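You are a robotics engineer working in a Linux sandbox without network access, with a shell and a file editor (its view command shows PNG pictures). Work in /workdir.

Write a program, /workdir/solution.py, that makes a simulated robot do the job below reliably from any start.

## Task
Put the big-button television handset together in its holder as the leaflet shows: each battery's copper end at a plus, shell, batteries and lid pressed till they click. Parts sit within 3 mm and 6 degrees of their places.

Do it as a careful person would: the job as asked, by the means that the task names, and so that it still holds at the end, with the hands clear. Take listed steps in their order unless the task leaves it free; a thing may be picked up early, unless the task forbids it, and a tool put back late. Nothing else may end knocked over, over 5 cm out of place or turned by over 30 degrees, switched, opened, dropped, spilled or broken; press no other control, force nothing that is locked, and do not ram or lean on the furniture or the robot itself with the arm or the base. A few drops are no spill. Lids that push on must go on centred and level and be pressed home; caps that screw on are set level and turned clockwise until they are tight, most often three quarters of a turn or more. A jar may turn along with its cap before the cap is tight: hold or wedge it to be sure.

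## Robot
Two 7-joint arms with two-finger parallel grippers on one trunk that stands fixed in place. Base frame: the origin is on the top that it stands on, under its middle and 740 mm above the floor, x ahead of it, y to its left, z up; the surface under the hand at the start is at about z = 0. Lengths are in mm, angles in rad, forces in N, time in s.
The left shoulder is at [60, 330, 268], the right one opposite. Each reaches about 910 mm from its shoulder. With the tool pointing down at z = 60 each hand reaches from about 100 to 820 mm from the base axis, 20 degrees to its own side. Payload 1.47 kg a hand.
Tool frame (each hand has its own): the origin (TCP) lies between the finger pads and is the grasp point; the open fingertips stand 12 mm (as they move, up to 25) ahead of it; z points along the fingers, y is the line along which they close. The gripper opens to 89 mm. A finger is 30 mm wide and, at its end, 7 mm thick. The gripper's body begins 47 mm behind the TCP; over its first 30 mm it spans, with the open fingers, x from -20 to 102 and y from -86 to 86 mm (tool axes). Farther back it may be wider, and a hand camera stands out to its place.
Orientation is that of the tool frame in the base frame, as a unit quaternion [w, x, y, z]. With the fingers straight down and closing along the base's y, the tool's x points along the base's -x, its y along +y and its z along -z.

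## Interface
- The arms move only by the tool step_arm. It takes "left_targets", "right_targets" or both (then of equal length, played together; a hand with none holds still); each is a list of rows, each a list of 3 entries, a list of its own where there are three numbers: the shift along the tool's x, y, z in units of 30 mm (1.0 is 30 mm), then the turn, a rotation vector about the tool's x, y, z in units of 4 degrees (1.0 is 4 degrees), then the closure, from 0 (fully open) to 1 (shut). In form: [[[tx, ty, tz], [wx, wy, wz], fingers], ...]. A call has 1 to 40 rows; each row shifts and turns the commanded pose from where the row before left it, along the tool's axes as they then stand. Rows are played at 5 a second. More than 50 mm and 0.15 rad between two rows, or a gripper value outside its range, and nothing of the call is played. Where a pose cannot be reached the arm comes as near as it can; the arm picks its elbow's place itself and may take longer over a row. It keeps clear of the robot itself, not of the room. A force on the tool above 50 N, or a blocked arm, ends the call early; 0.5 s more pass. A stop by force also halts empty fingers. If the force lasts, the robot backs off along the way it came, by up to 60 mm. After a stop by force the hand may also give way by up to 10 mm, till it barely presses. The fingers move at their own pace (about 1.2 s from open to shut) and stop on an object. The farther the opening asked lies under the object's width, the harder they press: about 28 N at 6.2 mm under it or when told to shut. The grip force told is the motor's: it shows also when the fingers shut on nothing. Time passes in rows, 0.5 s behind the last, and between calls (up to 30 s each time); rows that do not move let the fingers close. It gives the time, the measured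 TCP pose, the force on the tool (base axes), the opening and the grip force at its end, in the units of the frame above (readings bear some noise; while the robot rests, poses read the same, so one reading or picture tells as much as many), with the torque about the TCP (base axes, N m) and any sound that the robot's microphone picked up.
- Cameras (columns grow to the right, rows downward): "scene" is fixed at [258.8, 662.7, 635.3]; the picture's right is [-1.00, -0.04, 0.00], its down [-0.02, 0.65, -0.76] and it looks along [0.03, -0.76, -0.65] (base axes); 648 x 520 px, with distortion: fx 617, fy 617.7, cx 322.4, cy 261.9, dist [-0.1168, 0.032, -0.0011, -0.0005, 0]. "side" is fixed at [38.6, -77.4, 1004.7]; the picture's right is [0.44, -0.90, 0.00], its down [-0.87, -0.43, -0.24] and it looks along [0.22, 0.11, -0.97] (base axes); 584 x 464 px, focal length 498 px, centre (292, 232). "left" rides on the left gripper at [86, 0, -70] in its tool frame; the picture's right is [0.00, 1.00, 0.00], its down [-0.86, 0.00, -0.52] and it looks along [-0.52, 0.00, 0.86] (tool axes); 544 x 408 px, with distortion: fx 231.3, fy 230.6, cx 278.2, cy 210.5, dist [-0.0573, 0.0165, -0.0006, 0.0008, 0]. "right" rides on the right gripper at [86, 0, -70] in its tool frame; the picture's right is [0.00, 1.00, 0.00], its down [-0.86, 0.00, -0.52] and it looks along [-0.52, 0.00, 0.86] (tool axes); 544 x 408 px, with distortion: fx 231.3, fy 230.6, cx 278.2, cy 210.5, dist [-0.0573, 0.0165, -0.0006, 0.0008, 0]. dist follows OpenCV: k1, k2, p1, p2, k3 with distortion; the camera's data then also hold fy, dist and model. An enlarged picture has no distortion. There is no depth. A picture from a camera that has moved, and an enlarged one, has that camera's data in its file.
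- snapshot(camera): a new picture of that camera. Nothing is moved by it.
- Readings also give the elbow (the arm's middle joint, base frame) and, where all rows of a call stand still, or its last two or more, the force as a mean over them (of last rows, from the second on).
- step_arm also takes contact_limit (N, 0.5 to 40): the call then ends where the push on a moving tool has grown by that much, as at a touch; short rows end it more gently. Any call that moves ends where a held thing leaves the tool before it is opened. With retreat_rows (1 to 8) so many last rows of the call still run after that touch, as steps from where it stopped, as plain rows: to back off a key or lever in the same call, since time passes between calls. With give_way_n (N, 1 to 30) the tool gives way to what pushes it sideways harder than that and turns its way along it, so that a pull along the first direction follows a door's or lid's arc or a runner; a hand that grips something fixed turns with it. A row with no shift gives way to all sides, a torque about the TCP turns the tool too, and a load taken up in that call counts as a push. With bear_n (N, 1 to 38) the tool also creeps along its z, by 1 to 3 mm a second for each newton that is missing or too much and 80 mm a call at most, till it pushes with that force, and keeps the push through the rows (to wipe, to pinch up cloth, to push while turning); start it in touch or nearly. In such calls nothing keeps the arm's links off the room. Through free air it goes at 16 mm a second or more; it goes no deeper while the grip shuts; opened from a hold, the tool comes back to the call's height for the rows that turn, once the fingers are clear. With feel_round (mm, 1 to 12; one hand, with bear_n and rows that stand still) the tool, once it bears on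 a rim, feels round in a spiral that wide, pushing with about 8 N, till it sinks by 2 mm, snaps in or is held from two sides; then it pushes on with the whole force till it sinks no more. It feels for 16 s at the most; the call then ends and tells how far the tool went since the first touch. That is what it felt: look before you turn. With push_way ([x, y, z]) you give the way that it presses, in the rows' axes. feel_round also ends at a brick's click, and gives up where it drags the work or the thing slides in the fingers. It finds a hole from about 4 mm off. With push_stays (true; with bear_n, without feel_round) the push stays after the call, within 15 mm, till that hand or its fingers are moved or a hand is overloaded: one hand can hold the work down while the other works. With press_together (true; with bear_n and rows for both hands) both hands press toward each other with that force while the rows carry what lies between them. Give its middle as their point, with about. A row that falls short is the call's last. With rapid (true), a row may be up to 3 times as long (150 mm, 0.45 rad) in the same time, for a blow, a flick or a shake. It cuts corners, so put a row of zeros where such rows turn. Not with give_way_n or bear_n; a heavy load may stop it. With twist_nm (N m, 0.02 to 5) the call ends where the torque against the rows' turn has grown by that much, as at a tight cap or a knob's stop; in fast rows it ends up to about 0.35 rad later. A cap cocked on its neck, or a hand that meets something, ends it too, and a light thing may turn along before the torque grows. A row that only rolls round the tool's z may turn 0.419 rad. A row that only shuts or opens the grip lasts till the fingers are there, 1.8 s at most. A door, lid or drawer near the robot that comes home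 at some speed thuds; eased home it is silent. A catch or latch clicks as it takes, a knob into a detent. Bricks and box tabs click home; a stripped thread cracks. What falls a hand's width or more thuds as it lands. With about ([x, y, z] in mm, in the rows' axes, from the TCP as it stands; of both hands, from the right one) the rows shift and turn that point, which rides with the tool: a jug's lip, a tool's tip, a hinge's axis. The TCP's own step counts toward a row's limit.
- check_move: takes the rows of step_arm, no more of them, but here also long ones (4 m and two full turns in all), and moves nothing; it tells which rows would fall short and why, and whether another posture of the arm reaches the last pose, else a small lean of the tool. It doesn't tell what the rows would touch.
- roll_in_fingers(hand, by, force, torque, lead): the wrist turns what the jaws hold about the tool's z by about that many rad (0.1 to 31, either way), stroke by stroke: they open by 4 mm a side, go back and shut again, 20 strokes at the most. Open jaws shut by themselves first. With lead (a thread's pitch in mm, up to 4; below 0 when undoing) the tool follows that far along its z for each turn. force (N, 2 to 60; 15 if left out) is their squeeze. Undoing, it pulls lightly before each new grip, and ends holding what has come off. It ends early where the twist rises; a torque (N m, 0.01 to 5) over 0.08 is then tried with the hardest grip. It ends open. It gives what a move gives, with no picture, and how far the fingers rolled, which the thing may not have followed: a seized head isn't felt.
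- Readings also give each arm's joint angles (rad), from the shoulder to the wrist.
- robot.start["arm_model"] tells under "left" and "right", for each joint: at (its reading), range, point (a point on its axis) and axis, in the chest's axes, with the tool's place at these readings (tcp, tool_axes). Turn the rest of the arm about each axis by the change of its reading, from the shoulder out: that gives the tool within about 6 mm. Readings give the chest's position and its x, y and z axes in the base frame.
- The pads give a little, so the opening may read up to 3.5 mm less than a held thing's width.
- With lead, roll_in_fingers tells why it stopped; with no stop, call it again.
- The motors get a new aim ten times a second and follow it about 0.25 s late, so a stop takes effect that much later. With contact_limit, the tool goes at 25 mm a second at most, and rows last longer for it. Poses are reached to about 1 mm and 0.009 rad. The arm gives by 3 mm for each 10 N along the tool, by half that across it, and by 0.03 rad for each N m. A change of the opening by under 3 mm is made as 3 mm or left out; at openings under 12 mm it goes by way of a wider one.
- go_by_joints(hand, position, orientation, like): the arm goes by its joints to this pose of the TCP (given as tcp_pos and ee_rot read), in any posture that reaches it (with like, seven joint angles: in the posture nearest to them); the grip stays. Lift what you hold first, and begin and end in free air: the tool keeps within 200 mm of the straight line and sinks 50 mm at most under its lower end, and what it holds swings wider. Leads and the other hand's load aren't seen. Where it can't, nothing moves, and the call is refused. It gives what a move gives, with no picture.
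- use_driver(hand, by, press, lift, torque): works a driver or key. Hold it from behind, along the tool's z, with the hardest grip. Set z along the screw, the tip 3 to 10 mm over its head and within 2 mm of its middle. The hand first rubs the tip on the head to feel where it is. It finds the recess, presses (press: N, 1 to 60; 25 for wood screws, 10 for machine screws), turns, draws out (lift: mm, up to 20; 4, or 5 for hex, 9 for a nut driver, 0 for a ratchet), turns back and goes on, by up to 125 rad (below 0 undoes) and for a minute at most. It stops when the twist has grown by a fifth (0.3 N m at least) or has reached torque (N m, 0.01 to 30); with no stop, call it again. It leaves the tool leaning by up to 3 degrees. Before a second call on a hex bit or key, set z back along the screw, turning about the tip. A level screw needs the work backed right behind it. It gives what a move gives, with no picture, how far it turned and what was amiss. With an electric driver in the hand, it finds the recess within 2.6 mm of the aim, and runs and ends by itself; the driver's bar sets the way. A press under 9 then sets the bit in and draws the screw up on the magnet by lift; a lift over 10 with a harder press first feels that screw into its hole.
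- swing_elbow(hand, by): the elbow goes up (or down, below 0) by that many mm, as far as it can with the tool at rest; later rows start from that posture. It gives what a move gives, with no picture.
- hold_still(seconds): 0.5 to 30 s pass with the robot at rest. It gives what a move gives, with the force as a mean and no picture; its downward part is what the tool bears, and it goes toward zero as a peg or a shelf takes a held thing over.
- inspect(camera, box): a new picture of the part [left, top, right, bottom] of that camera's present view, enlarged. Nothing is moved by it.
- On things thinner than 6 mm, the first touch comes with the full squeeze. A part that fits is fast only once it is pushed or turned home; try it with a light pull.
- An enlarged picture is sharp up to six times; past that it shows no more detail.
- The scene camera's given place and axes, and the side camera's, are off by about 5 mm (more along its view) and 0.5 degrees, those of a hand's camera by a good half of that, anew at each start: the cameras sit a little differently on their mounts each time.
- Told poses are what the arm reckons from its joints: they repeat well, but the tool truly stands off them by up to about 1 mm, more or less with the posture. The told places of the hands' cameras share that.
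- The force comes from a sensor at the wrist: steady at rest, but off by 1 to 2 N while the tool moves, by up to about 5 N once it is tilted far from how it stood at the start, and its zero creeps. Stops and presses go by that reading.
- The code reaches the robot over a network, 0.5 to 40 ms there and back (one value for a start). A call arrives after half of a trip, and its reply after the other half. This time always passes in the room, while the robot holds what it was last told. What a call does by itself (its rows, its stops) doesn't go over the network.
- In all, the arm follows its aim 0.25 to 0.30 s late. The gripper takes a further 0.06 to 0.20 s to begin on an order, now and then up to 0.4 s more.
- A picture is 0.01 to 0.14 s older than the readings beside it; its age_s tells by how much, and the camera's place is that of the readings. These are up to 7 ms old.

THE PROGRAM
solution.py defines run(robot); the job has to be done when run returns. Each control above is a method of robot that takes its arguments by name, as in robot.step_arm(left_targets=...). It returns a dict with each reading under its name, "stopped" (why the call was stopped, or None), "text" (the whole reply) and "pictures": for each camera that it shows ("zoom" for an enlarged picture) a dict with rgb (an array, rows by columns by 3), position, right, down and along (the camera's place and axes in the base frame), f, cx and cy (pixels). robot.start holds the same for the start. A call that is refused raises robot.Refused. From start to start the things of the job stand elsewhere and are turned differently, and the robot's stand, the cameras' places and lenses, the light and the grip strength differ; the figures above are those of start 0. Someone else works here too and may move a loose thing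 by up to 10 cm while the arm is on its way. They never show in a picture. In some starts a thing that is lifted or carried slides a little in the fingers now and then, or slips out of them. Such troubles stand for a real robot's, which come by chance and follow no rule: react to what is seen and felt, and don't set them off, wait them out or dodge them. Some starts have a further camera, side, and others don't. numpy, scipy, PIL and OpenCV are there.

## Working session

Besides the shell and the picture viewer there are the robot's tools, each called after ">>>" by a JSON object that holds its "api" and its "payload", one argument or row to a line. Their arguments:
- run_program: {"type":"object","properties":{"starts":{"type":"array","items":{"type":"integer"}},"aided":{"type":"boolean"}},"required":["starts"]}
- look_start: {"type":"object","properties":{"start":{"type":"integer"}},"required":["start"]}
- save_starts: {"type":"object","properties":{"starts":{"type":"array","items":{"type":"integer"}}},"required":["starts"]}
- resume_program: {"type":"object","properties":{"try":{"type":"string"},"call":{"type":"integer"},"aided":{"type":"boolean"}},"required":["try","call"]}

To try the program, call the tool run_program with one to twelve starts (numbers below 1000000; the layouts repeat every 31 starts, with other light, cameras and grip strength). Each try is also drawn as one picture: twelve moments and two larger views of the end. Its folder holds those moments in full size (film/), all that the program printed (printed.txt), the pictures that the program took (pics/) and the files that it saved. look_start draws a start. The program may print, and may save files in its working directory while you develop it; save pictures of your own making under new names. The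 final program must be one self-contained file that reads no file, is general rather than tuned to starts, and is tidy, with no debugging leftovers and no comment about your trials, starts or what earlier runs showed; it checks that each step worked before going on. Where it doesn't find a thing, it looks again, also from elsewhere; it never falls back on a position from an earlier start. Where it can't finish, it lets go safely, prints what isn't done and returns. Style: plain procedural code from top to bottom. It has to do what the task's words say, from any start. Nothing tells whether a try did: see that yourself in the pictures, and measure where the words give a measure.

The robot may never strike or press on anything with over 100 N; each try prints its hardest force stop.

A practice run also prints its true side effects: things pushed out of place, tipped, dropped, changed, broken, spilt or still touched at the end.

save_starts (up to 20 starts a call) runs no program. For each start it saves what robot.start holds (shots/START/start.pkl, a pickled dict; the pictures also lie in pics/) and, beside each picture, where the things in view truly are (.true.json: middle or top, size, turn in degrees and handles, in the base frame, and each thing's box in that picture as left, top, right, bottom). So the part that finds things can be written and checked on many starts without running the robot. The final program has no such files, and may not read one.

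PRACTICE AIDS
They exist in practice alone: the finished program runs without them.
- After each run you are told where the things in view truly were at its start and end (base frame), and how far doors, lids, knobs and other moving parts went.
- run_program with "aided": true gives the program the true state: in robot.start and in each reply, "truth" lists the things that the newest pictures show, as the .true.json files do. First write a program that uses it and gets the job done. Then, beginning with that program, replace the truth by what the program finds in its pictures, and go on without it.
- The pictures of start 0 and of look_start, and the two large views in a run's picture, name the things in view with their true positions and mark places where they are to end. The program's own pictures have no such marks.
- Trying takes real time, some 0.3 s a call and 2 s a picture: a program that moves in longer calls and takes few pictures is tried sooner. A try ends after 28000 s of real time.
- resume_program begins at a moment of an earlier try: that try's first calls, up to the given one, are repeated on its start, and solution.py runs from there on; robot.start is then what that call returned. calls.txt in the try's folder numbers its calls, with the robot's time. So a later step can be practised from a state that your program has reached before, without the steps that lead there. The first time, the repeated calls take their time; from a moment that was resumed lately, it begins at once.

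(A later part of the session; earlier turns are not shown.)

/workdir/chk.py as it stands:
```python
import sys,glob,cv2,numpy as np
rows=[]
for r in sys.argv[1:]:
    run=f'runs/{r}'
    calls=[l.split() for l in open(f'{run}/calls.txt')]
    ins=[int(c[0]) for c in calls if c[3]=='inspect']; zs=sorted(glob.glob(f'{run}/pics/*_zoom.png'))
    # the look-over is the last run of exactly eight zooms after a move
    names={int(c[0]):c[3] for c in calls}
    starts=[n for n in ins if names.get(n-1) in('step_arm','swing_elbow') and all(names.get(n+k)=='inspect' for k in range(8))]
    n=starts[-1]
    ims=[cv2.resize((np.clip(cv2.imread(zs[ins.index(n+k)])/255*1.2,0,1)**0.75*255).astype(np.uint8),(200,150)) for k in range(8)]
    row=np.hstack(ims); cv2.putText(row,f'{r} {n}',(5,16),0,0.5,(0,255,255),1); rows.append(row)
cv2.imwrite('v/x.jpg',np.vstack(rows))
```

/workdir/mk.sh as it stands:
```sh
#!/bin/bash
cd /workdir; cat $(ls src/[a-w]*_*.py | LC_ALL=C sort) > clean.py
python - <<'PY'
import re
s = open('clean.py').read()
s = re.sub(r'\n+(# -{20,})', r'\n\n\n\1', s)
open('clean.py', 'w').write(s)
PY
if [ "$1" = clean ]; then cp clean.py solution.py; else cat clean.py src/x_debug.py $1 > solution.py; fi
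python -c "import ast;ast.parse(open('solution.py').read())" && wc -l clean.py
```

>>> {"api": "run_program", "payload": {
  "starts": [8,181,233,240,14,19,5,30]
}}

```text
start 8: the program ran to its end; ended at 471 s after 376 calls; force stops 0; side effects: none; picture: runs/106_start8/film.png
truly, at the start (base frame, mm): round button middle [477.0, 231.0, 8.0], turned -91.0 degrees; rocker button middle [221.0, 202.0, 8.0], turned -123.0 degrees; rocker button middle [265.0, 279.0, 8.0], turned -64.0 degrees; big round button middle [242.0, 142.0, 8.0], turned -58.0 degrees; square button middle [426.0, 262.0, 8.0], turned -82.0 degrees; square button middle [284.0, 66.0, 8.0], turned -39.0 degrees; square button middle [397.0, 219.0, 8.0], turned -52.0 degrees; square button middle [318.0, 229.0, 8.0], turned 37.0 degrees; circuit board middle [445.0, 47.0, 17.0], turned -91.0 degrees; handset back shell middle [139.0, 91.0, 10.0], turned -93.0 degrees; copper-ended battery middle [257.0, -49.0, 5.0], turned 151.0 degrees; copper-ended battery middle [363.0, -165.0, 13.0], turned -83.0 degrees; battery lid middle [428.0, -157.0, 18.0], turned -83.0 degrees; handset leaflet middle [607.0, 95.0, 133.0], turned -91.0 degrees; ribbed rest middle [445.0, 47.0, 6.0], turned -91.0 degrees; handset front shell middle [355.0, 60.0, 24.0], turned -90.0 degrees
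truly, at the end (base frame, mm): round button middle [367.0, -13.0, 19.0], turned -90.0 degrees; rocker button middle [343.0, 20.0, 19.0], turned -90.0 degrees; rocker button middle [368.0, 20.0, 19.0], turned -89.0 degrees; big round button middle [356.0, 58.0, 19.0], turned -90.0 degrees; square button middle [368.0, 90.0, 19.0], turned -90.0 degrees; square button middle [343.0, 90.0, 19.0], turned 0.0 degrees; square button middle [368.0, 118.0, 19.0], turned -90.0 degrees; square button middle [343.0, 118.0, 19.0], turned 0.0 degrees; circuit board middle [356.0, 60.0, 32.0], turned -90.0 degrees; handset back shell middle [356.0, 60.0, 33.0], turned -90.0 degrees; copper-ended battery middle [349.0, 109.0, 37.0], turned -90.0 degrees; copper-ended battery middle [363.0, 109.0, 37.0], turned 90.0 degrees; battery lid middle [356.0, 109.0, 43.0], turned 90.0 degrees
down FORCED flip289-318 flip325-349 The handset is put together.

start 181: the program ran to its end; ended at 1102 s after 780 calls; force stops 0; side effects: none; picture: runs/106_start181/film.png
truly, at the start (base frame, mm): round button middle [402.0, 153.0, 8.0], turned 38.0 degrees; rocker button middle [167.0, 239.0, 8.0], turned -95.0 degrees; rocker button middle [327.0, 254.0, 8.0], turned -82.0 degrees; big round button middle [204.0, 100.0, 8.0], turned -124.0 degrees; square button middle [448.0, 249.0, 8.0], turned -33.0 degrees; square button middle [108.0, 128.0, 8.0], turned -53.0 degrees; square button middle [250.0, 203.0, 8.0], turned -8.0 degrees; square button middle [326.0, 198.0, 8.0], turned -122.0 degrees; circuit board middle [409.0, 6.0, 17.0], turned -89.0 degrees; handset back shell middle [125.0, -56.0, 10.0], turned -98.0 degrees; copper-ended battery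 middle [211.0, -236.0, 5.0], turned 133.0 degrees; copper-ended battery middle [340.0, -163.0, 13.0], turned -80.0 degrees; battery lid middle [389.0, -162.0, 18.0], turned -82.0 degrees; handset leaflet middle [569.0, 6.0, 133.0], turned -88.0 degrees; battery rest middle [340.0, -168.0, 9.0], turned -82.0 degrees; router middle [524.0, -288.0, 80.0], turned -90.0 degrees
truly, at the end (base frame, mm): round button middle [317.0, -63.0, 19.0], turned 7.0 degrees; rocker button middle [318.0, -30.0, 19.0], turned -90.0 degrees; rocker button middle [293.0, -30.0, 19.0], turned -90.0 degrees; big round button middle [305.0, 8.0, 19.0], turned -90.0 degrees; square button middle [318.0, 40.0, 19.0], turned 0.0 degrees; square button middle [293.0, 40.0, 19.0], turned 0.0 degrees; square button middle [318.0, 68.0, 19.0], turned 0.0 degrees; square button middle [293.0, 68.0, 19.0], turned -180.0 degrees; circuit board middle [306.0, 10.0, 32.0], turned -90.0 degrees; handset back shell middle [306.0, 10.0, 33.0], turned -90.0 degrees; copper-ended battery middle [298.0, 59.0, 37.0], turned -90.0 degrees; copper-ended battery middle [313.0, 59.0, 37.0], turned 90.0 degrees; battery lid middle [306.0, 59.0, 43.0], turned 90.0 degrees
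loca down sits down down show sits down sits down down down FORCED flip434-459 flip466-492 flip500-524 drag flip543-571 down down show flip613-618 flip626-650 flip693-699 drag flip724-752 The handset is put together.

start 233: the program ran to its end; ended at 546 s after 414 calls; force stops 0; side effects: none; picture: runs/106_start233/film.png
truly, at the start (base frame, mm): round button middle [457.0, 206.0, 8.0], turned -96.0 degrees; rocker button middle [212.0, 255.0, 8.0], turned 118.0 degrees; rocker button middle [449.0, 375.0, 8.0], turned -12.0 degrees; big round button middle [343.0, 259.0, 8.0], turned -73.0 degrees; square button middle [452.0, 285.0, 8.0], turned -159.0 degrees; square button middle [287.0, 237.0, 8.0], turned 150.0 degrees; square button middle [294.0, 275.0, 8.0], turned -137.0 degrees; square button middle [348.0, 204.0, 8.0], turned -72.0 degrees; circuit board middle [459.0, 58.0, 17.0], turned -91.0 degrees; handset back shell middle [214.0, 70.0, 10.0], turned 99.0 degrees; copper-ended battery middle [288.0, -35.0, 5.0], turned -99.0 degrees; copper-ended battery middle [331.0, -123.0, 13.0], turned -88.0 degrees; battery lid middle [395.0, -120.0, 18.0], turned -88.0 degrees; handset leaflet middle [607.0, 115.0, 133.0], turned -92.0 degrees; router middle [574.0, -238.0, 80.0], turned -90.0 degrees; ribbed rest middle [459.0, 58.0, 6.0], turned -91.0 degrees
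truly, at the end (base frame, mm): round button middle [367.0, -13.0, 19.0], turned -88.0 degrees; rocker button middle [368.0, 20.0, 19.0], turned 90.0 degrees; rocker button middle [343.0, 20.0, 19.0], turned -90.0 degrees; big round button middle [356.0, 58.0, 19.0], turned -91.0 degrees; square button middle [368.0, 90.0, 19.0], turned -178.0 degrees; square button middle [343.0, 90.0, 19.0], turned 90.0 degrees; square button middle [368.0, 118.0, 19.0], turned -180.0 degrees; square button middle [343.0, 118.0, 19.0], turned -91.0 degrees; circuit board middle [355.0, 60.0, 32.0], turned -90.0 degrees; handset back shell middle [356.0, 60.0, 33.0], turned -90.0 degrees; copper-ended battery middle [348.0, 109.0, 37.0], turned -90.0 degrees; copper-ended battery middle [362.0, 109.0, 37.0], turned 90.0 degrees; battery lid middle [355.0, 109.0, 43.0], turned -90.0 degrees
down sits down down FORCED flip330-354 flip361-386 The handset is put together.

start 240: the program ran to its end; ended at 460 s after 371 calls; force stops 0; side effects: none; picture: runs/106_start240/film.png
truly, at the start (base frame, mm): round button middle [513.0, -188.0, 8.0], turned 78.0 degrees; rocker button middle [305.0, -398.0, 8.0], turned 174.0 degrees; rocker button middle [488.0, -109.0, 8.0], turned -38.0 degrees; big round button middle [373.0, -303.0, 8.0], turned -65.0 degrees; square button middle [355.0, -161.0, 8.0], turned 94.0 degrees; square button middle [361.0, -357.0, 8.0], turned -175.0 degrees; square button middle [318.0, -312.0, 8.0], turned -2.0 degrees; square button middle [446.0, -181.0, 8.0], turned -32.0 degrees; circuit board middle [651.0, -276.0, 17.0], turned -47.0 degrees; handset back shell middle [420.0, -479.0, 10.0], turned -156.0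 degrees; copper-ended battery middle [560.0, -654.0, 5.0], turned 128.0 degrees; copper-ended battery middle [745.0, -541.0, 5.0], turned 141.0 degrees; battery lid middle [717.0, -445.0, 18.0], turned -49.0 degrees; handset front shell middle [562.0, -343.0, 24.0], turned -45.0 degrees; battery rest middle [679.0, -478.0, 9.0], turned -49.0 degrees; ribbed rest middle [651.0, -276.0, 6.0], turned -47.0 degrees
truly, at the end (base frame, mm): round button middle [623.0, -387.0, 19.0], turned 42.0 degrees; rocker button middle [600.0, -363.0, 19.0], turned 135.0 degrees; rocker button middle [583.0, -380.0, 19.0], turned -45.0 degrees; big round button middle [565.0, -345.0, 19.0], turned -45.0 degrees; square button middle [551.0, -313.0, 19.0], turned 46.0 degrees; square button middle [533.0, -331.0, 19.0], turned -135.0 degrees; square button middle [531.0, -294.0, 19.0], turned -45.0 degrees; square button middle [513.0, -311.0, 19.0], turned -45.0 degrees; circuit board middle [563.0, -343.0, 32.0], turned -45.0 degrees; handset back shell middle [563.0, -343.0, 33.0], turned -45.0 degrees; copper-ended battery middle [533.0, -303.0, 37.0], turned 135.0 degrees; copper-ended battery middle [523.0, -313.0, 37.0], turned -45.0 degrees; battery lid middle [528.0, -308.0, 43.0], turned -45.0 degrees
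down show down FORCED flip287-311 flip318-343 The handset is put together.

start 14: the program ran to its end; ended at 782 s after 551 calls; force stops 0; side effects: none; picture: runs/106_start14/film.png
truly, at the start (base frame, mm): round button middle [339.0, 78.0, 8.0], turned -100.0 degrees; rocker button middle [73.0, -13.0, 8.0], turned 102.0 degrees; rocker button middle [378.0, 99.0, 8.0], turned 108.0 degrees; big round button middle [282.0, 107.0, 8.0], turned -55.0 degrees; square button middle [519.0, 143.0, 8.0], turned 141.0 degrees; square button middle [228.0, -56.0, 8.0], turned 175.0 degrees; square button middle [172.0, 63.0, 8.0], turned -81.0 degrees; square button middle [402.0, 40.0, 8.0], turned -172.0 degrees; circuit board middle [419.0, -149.0, 17.0], turned -90.0 degrees; handset back shell middle [69.0, -108.0, 10.0], turned 4.0 degrees; copper-ended battery middle [201.0, -258.0, 13.0], turned 61.0 degrees; copper-ended battery middle [176.0, -343.0, 5.0], turned -27.0 degrees; battery lid middle [332.0, -259.0, 18.0], turned -83.0 degrees; router middle [524.0, -388.0, 80.0], turned -90.0 degrees; handset leaflet middle [570.0, -110.0, 133.0], turned -94.0 degrees; video plug middle [358.0, -403.0, 6.0], turned -90.0 degrees
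truly, at the end (base frame, mm): round button middle [316.0, -162.0, 19.0], turned -96.0 degrees; rocker button middle [318.0, -129.0, 19.0], turned 90.0 degrees; rocker button middle [293.0, -129.0, 19.0], turned 89.0 degrees; big round button middle [305.0, -91.0, 19.0], turned -93.0 degrees; square button middle [319.0, -59.0, 19.0], turned 90.0 degrees; square button middle [293.0, -59.0, 19.0], turned -180.0 degrees; square button middle [318.0, -31.0, 19.0], turned -90.0 degrees; square button middle [293.0, -31.0, 19.0], turned 180.0 degrees; circuit board middle [306.0, -89.0, 32.0], turned -90.0 degrees; handset back shell middle [306.0, -89.0, 33.0], turned -90.0 degrees; copper-ended battery middle [298.0, -40.0, 37.0], turned -90.0 degrees; copper-ended battery middle [312.0, -40.0, 37.0], turned 91.0 degrees; battery lid middle [306.0, -40.0, 44.0], turned -90.0 degrees; network plug middle [360.0, -573.0, 7.0], turned -90.0 degrees; video lead middle [244.0, -455.0, 3.0]; video plug middle [358.0, -507.0, 6.0], turned -90.0 degrees
loca down gras down sits down down down show down down FORCED flip399-426 flip436-463 flip471-497 drag down The handset is put together.

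start 19: the program ran to its end; ended at 559 s after 416 calls; force stops 0; side effects: none; picture: runs/106_start19/film.png
truly, at the start (base frame, mm): round button middle [388.0, 195.0, 8.0], turned -53.0 degrees; rocker button middle [150.0, 103.0, 8.0], turned 3.0 degrees; rocker button middle [389.0, 262.0, 8.0], turned -43.0 degrees; big round button middle [247.0, 79.0, 8.0], turned 121.0 degrees; square button middle [483.0, 163.0, 8.0], turned -81.0 degrees; square button middle [270.0, 159.0, 8.0], turned -160.0 degrees; square button middle [430.0, 144.0, 8.0], turned 132.0 degrees; square button middle [358.0, 114.0, 8.0], turned -68.0 degrees; circuit board middle [463.0, 11.0, 17.0], turned -96.0 degrees; handset back shell middle [175.0, -55.0, 10.0], turned 29.0 degrees; copper-ended battery middle [397.0, -307.0, 5.0], turned -39.0 degrees; copper-ended battery middle [232.0, -218.0, 13.0], turned -87.0 degrees; battery lid middle [297.0, -215.0, 18.0], turned -87.0 degrees; handset front shell middle [355.0, -40.0, 24.0], turned -90.0 degrees; handset leaflet middle [617.0, -36.0, 133.0], turned -90.0 degrees; router middle [574.0, -338.0, 80.0], turned -90.0 degrees
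truly, at the end (base frame, mm): round button middle [366.0, -113.0, 19.0], turned -89.0 degrees; rocker button middle [368.0, -80.0, 19.0], turned -89.0 degrees; rocker button middle [343.0, -80.0, 19.0], turned -90.0 degrees; big round button middle [355.0, -42.0, 19.0], turned 92.0 degrees; square button middle [343.0, -10.0, 19.0], turned -180.0 degrees; square button middle [368.0, 18.0, 19.0], turned 90.0 degrees; square button middle [343.0, 18.0, 19.0], turned -90.0 degrees; circuit board middle [355.0, -40.0, 32.0], turned -90.0 degrees; handset back shell middle [356.0, -40.0, 33.0], turned -90.0 degrees; copper-ended battery middle [363.0, 9.0, 37.0], turned 91.0 degrees; copper-ended battery middle [349.0, 9.0, 37.0], turned -90.0 degrees; battery lid middle [356.0, 9.0, 43.0], turned -90.0 degrees; network plug middle [410.0, -523.0, 7.0], turned -90.0 degrees; video lead middle [294.0, -405.0, 3.0]
down show down FORCED flip323-347 flip361-388 The handset is put together.

start 5: the program ran to its end; ended at 680 s after 508 calls; force stops 0; side effects: none; picture: runs/106_start5/film.png
truly, at the start (base frame, mm): round button middle [469.0, 128.0, 8.0], turned 22.0 degrees; rocker button middle [301.0, 256.0, 8.0], turned -100.0 degrees; rocker button middle [412.0, 170.0, 8.0], turned -113.0 degrees; big round button middle [326.0, 131.0, 8.0], turned -78.0 degrees; square button middle [526.0, 174.0, 8.0], turned 92.0 degrees; square button middle [281.0, 123.0, 8.0], turned 178.0 degrees; square button middle [368.0, 245.0, 8.0], turned 16.0 degrees; square button middle [402.0, 120.0, 8.0], turned 109.0 degrees; circuit board middle [458.0, -19.0, 17.0], turned -91.0 degrees; handset back shell middle [158.0, 20.0, 10.0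], turned 82.0 degrees; copper-ended battery middle [230.0, -254.0, 13.0], turned -88.0 degrees; copper-ended battery middle [297.0, -264.0, 13.0], turned -82.0 degrees; battery lid middle [361.0, -256.0, 18.0], turned -82.0 degrees; handset leaflet middle [609.0, -66.0, 133.0], turned -88.0 degrees; handset front shell middle [355.0, -40.0, 24.0], turned -90.0 degrees; router middle [574.0, -338.0, 80.0], turned -90.0 degrees
truly, at the end (base frame, mm): round button middle [367.0, -113.0, 19.0], turned -3.0 degrees; rocker button middle [368.0, -80.0, 19.0], turned -90.0 degrees; rocker button middle [343.0, -80.0, 19.0], turned -90.0 degrees; big round button middle [356.0, -42.0, 19.0], turned -90.0 degrees; square button middle [343.0, -10.0, 19.0], turned 180.0 degrees; square button middle [368.0, 18.0, 19.0], turned 0.0 degrees; square button middle [343.0, 18.0, 19.0], turned 90.0 degrees; circuit board middle [356.0, -40.0, 32.0], turned -90.0 degrees; handset back shell middle [355.0, -40.0, 33.0], turned -90.0 degrees; copper-ended battery middle [348.0, 9.0, 37.0], turned -90.0 degrees; copper-ended battery middle [363.0, 9.0, 37.0], turned 90.0 degrees; battery lid middle [355.0, 9.0, 43.0], turned 90.0 degrees; network plug middle [410.0, -523.0, 7.0], turned -90.0 degrees; video lead middle [293.0, -405.0, 3.0]
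sits down gras down down FORCED flip346-371 flip378-403 flip417-441 drag gras down The handset is put together.

start 30: the program ran to its end; ended at 572 s after 408 calls; force stops 0; side effects: none; picture: runs/106_start30/film.png
truly, at the start (base frame, mm): round button middle [456.0, 78.0, 8.0], turned 9.0 degrees; rocker button middle [255.0, 152.0, 8.0], turned -155.0 degrees; rocker button middle [378.0, 152.0, 8.0], turned -112.0 degrees; big round button middle [312.0, 124.0, 8.0], turned -54.0 degrees; square button middle [450.0, 238.0, 8.0], turned 173.0 degrees; square button middle [124.0, -71.0, 8.0], turned 96.0 degrees; square button middle [248.0, 201.0, 8.0], turned 2.0 degrees; square button middle [260.0, 32.0, 8.0], turned -10.0 degrees; circuit board middle [462.0, -48.0, 17.0], turned -89.0 degrees; handset back shell middle [211.0, -97.0, 10.0], turned 89.0 degrees; copper-ended battery middle [138.0, -138.0, 5.0], turned -155.0 degrees; copper-ended battery middle [389.0, -286.0, 10.0], turned 120.0 degrees; battery lid middle [452.0, -222.0, 18.0], turned -79.0 degrees; handset front shell middle [355.0, -40.0, 24.0], turned -90.0 degrees; battery rest middle [403.0, -231.0, 9.0], turned -79.0 degrees; ribbed rest middle [462.0, -48.0, 6.0], turned -89.0 degrees
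truly, at the end (base frame, mm): round button middle [367.0, -112.0, 19.0], turned -1.0 degrees; rocker button middle [343.0, -79.0, 19.0], turned 90.0 degrees; rocker button middle [368.0, -79.0, 19.0], turned -90.0 degrees; big round button middle [356.0, -41.0, 19.0], turned -90.0 degrees; square button middle [368.0, -9.0, 19.0], turned -180.0 degrees; square button middle [343.0, -9.0, 19.0], turned 90.0 degrees; square button middle [368.0, 19.0, 19.0], turned -2.0 degrees; square button middle [343.0, 19.0, 19.0], turned 0.0 degrees; circuit board middle [356.0, -40.0, 32.0], turned -90.0 degrees; handset back shell middle [356.0, -39.0, 33.0], turned -90.0 degrees; copper-ended battery middle [348.0, 10.0, 37.0], turned -90.0 degrees; copper-ended battery middle [363.0, 10.0, 37.0], turned 90.0 degrees; battery lid middle [356.0, 10.0, 43.0], turned 90.0 degrees; network plug middle [410.0, -523.0, 7.0], turned -90.0 degrees; video lead middle [294.0, -405.0, 3.0]
sits down sits down down FORCED flip346-370 down The handset is put together.
```

```bash
cd /workdir; for r in 106_start181 106_start14 106_start5 106_start240; do echo $r; grep -E 'seen_seated ROUND|FAILED|TOUCH.*F \[.*[1-9][0-9]\.' runs/$r/log.txt | cut -c1-130 | head -24; done; python chk.py 106_start19 106_start5 106_start181 106_start14; cat tr.py
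```

```text
106_start181
[50 50s] !!!! FAILED locate big button
[96 111s] !!!! FAILED sits_well first rocker
[143 177s] GO FAILED left (73.88,10.57,55.87 y179.96 t-0.0,0.0) at (-78.29,70.59,78.15 y-152.81 t-0.1,-0.2) [ 0.56  0.03  0.1   2.
[149 184s] fit#60 seen_seated ROUND 0.27 (71.61,10.76,11.02 y-179.80 t0.0,0.0) d (1.97,-0.19,0.03 y0.24 t0.0,0.0)
[149 184s] fit#61 seen_seated ROUND 0.28 (71.59,10.69,11.03 y-153.56 t0.0,-0.0) d (0.63,0.12,0.01 y0.24 t0.0,-0.0)
[149 184s] !!!! FAILED shows_seated round button
[174 214s] fit#70 seen_seated ROUND 0.93 (73.34,10.78,11.08 y0.76 t-0.1,-0.0) d (-0.16,0.21,0.08 y0.81 t-0.1,-0.0)
[174 214s] fit#71 seen_seated ROUND 0.93 (73.37,10.78,11.14 y0.90 t-0.1,-0.0) d (0.03,-0.00,0.07 y0.14 t-0.0,-0.0)
[206 265s] !!!! FAILED sits_well green button
[268 346s] fit#98 seen_seated ROUND 0.85 (73.13,10.32,10.98 y0.11 t0.1,0.0) d (0.01,0.16,-0.01 y0.24 t0.1,0.0)
[268 346s] fit#99 seen_seated ROUND 0.85 (73.14,10.33,10.97 y0.17 t0.1,0.0) d (0.08,0.01,-0.01 y0.06 t0.1,0.0)
[346 454s] !!!! FAILED sits_well second battery
[389 529s] GO FAILED left (39.86,-110.02,40.41 y-173.10 t-0.0,-0.0) at (91.62,-32.06,77.45 y-173.07 t0.3,-0.2) [ 0.87  0.22  0.23 
[600 869s] GO FAILED right (-50.73,-0.25,75.71 y0.52 t0.0,-0.0) at (-33.28,-30.22,77.75 y-14.58 t-0.2,0.0) [ 1.31  0.13 -0.26  2.3
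[606 875s] !!!! FAILED shows_seated battery lid
[618 896s] GO FAILED right (-46.67,-108.64,60.53 y-125.12 t55.0,0.0) at (-34.84,-95.32,78.75 y-123.41 t54.6,0.1) [ 2.3   0.58 -0.7
[648 921s] GO FAILED right (-31.49,-87.43,97.05 y-5.27 t-50.0,0.0) at (-46.62,-109.24,73.45 y-125.65 t55.0,0.2) [ 1.85  0.52 -0.26
[652 924s] GO FAILED right (-31.49,-100.83,204.61 y-90.00 t-0.0,0.0) at (-46.62,-109.34,73.45 y-125.51 t54.9,0.1) [ 1.85  0.52 -0.
[654 925s] GO FAILED right (-60.18,-87.43,202.60 y-0.00 t-15.0,0.0) at (-46.62,-109.24,73.45 y-125.51 t54.9,0.1) [ 1.85  0.52 -0.2
[656 926s] GO FAILED right (0.00,-104.01,254.34 y-90.00 t-0.0,0.0) at (-46.62,-109.34,73.45 y-125.51 t54.9,0.1) [ 1.85  0.52 -0.26
[662 927s] GO FAILED right (8.00,73.85,254.34 y-120.00 t-0.0,0.0) at (-46.62,-109.34,73.45 y-125.51 t54.9,0.1) [ 1.85  0.52 -0.26 
[666 928s] GO FAILED right (-190.00,-35.99,254.34 y90.00 t-0.0,0.0) at (-46.62,-109.34,73.45 y-125.51 t54.9,0.1) [ 1.85  0.52 -0.2
[668 928s] GO FAILED right (190.00,21.28,241.54 y-90.00 t-15.0,0.0) at (-46.62,-109.34,73.45 y-125.51 t54.9,0.1) [ 1.85  0.52 -0.2
[673 929s] GO FAILED right (-126.37,-195.19,249.81 y-30.00 t15.0,0.0) at (-46.62,-109.34,73.45 y-125.51 t54.9,0.1) [ 1.85  0.52 -0
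106_start14
[70 69s] !!!! FAILED locate first rocker
[134 142s] fit#67 seen_seated ROUND 0.92 (73.09,11.70,11.00 y-90.17 t-0.0,-0.0) d (-0.31,-0.24,0.01 y-0.15 t-0.0,-0.0)
[134 142s] fit#68 seen_seated ROUND 0.92 (73.09,11.70,11.00 y-90.21 t-0.1,-0.0) d (-0.01,-0.00,0.00 y-0.03 t-0.0,-0.0)
[206 228s] fit#94 seen_seated ROUND 0.90 (73.36,11.75,11.03 y-89.90 t0.0,0.1) d (-0.01,-0.28,0.04 y0.14 t0.0,0.1)
[206 228s] fit#95 seen_seated ROUND 0.90 (73.36,11.77,11.07 y-89.86 t0.1,0.1) d (-0.01,-0.01,0.04 y0.04 t0.0,0.1)
[262 302s] !!!! FAILED grasp first battery
[291 359s] !!!! FAILED sits_well first battery
[343 456s] GO FAILED right (-48.87,7.54,75.77 y0.32 t-0.0,-0.0) at (-9.75,-60.43,78.19 y-68.05 t-0.0,-0.4) [ 0.52 -0.28  0.45  2.7
[349 464s] !!!! FAILED shows_seated second battery
106_start5
[119 124s] fit#62 seen_seated ROUND 0.87 (73.06,11.49,11.02 y88.07 t0.1,0.0) d (0.39,0.18,0.02 y-1.94 t0.1,0.0)
[119 124s] fit#63 seen_seated ROUND 0.86 (73.07,11.50,11.03 y86.69 t0.1,0.0) d (0.00,0.05,0.01 y0.62 t0.1,0.0)
[187 208s] fit#88 seen_seated ROUND 0.91 (71.27,11.90,10.93 y88.24 t-0.0,0.0) d (-0.07,0.64,-0.07 y-1.80 t-0.0,0.0)
[187 208s] fit#89 seen_seated ROUND 0.91 (71.29,11.90,10.87 y87.67 t-0.1,0.0) d (-0.00,0.04,-0.06 y-0.57 t-0.0,0.0)
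[204 220s] !!!! FAILED sits_well circuit board
[267 320s] !!!! FAILED grasp first battery
[401 521s] GO FAILED left (40.07,-115.50,97.03 y97.75 t-50.0,0.0) at (-1.59,-43.79,97.03 y163.56 t-11.8,-2.4) [ 0.31  1.29  1.47  
[406 525s] GO FAILED left (40.07,-144.18,202.57 y90.00 t-15.0,0.0) at (-2.59,-47.29,107.13 y163.22 t-11.5,-2.7) [ 0.3   1.27  1.48
[465 611s] !!!! FAILED grasp battery lid
106_start240
[104 106s] fit#51 seen_seated ROUND 0.88 (73.16,11.00,11.03 y178.30 t-0.0,0.0) d (-0.47,0.33,0.04 y-1.83 t-0.0,0.0)
[104 106s] fit#52 seen_seated ROUND 0.88 (73.15,11.00,11.05 y177.89 t-0.1,0.0) d (0.01,0.01,0.03 y-0.41 t-0.0,0.0)
[149 160s] GO FAILED right (-57.56,-12.88,56.88 y-89.77 t0.0,-0.0) at (-167.47,21.43,78.09 y-79.81 t-0.2,-0.1) [-0.26  0.1   0.55 
[155 166s] !!!! FAILED shows_seated blue button
[185 196s] fit#81 seen_seated ROUND 0.88 (73.47,10.90,10.98 y179.29 t-0.0,0.0) d (-0.20,0.07,-0.01 y-0.91 t-0.0,0.0)
[185 196s] fit#82 seen_seated ROUND 0.88 (73.48,10.89,10.96 y178.96 t-0.1,0.0) d (-0.06,0.05,-0.01 y-0.33 t-0.0,0.0)
_tl=open('turn.txt','w'); _last=[None]
_call0=call
def call(name,**a):
    r=_call0(name,**a)
    t=r.get('truth')
    if t:
        if _last[0] is None: print(str(t)[:600],file=_tl); _last[0]=0
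        items=t if isinstance(t,list) else t.get('things',t)
        s=[]
        for o in items:
            if 'round button' in str(o.get('name')): s.append(f"{o['name'][:3]} {o.get('centre')} {[v for k,v in o.items() if k in('yaw','tilt')]}")
        fr=sys._getframe(1); names=[]
        while fr and len(names)<7: names.append(fr.f_code.co_name); fr=fr.f_back
        if s: print(_calls[0],round(job.now['time_s']),name[:4],'/'.join(n for n in names if n not in('call','play','w'))[:30],' | '.join(s),file=_tl,flush=True)
    return r
```

View /workdir/v/x.jpg

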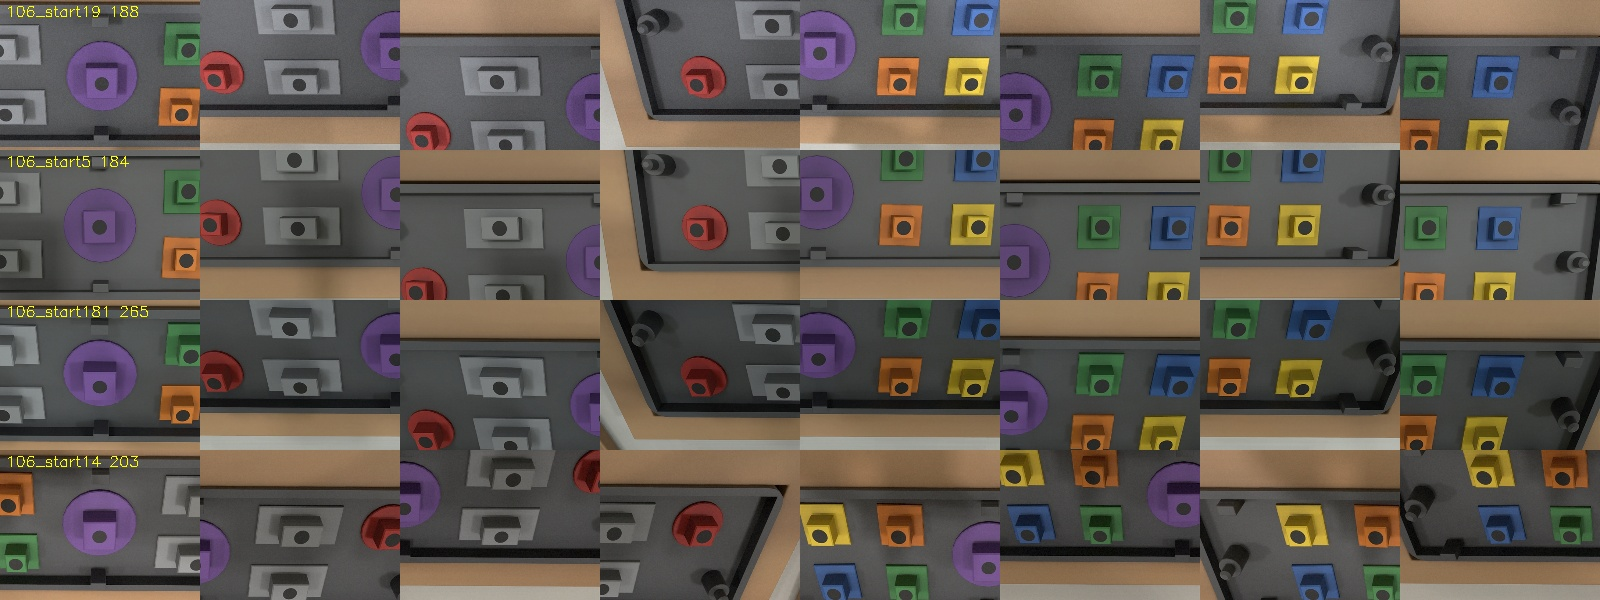

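```bash
cd /workdir && ./mk.sh clean && cp solution.py final_107.py && rm -rf src_107 && cp -r src src_107 && wc -l solution.py && awk 'length>120' solution.py; python -c "import ast;ast.parse(open('solution.py').read())" && grep -n "import\|open(" solution.py | head -20
```

```text
1400 clean.py
1400 solution.py
1:import re
2:from contextlib import suppress
3:from copy import copy
4:from itertools import product
5:from types import SimpleNamespace
7:import cv2
8:import numpy as np
9:from numpy.linalg import inv, norm
10:from scipy.optimize import least_squares
11:from scipy.spatial.transform import Rotation
```

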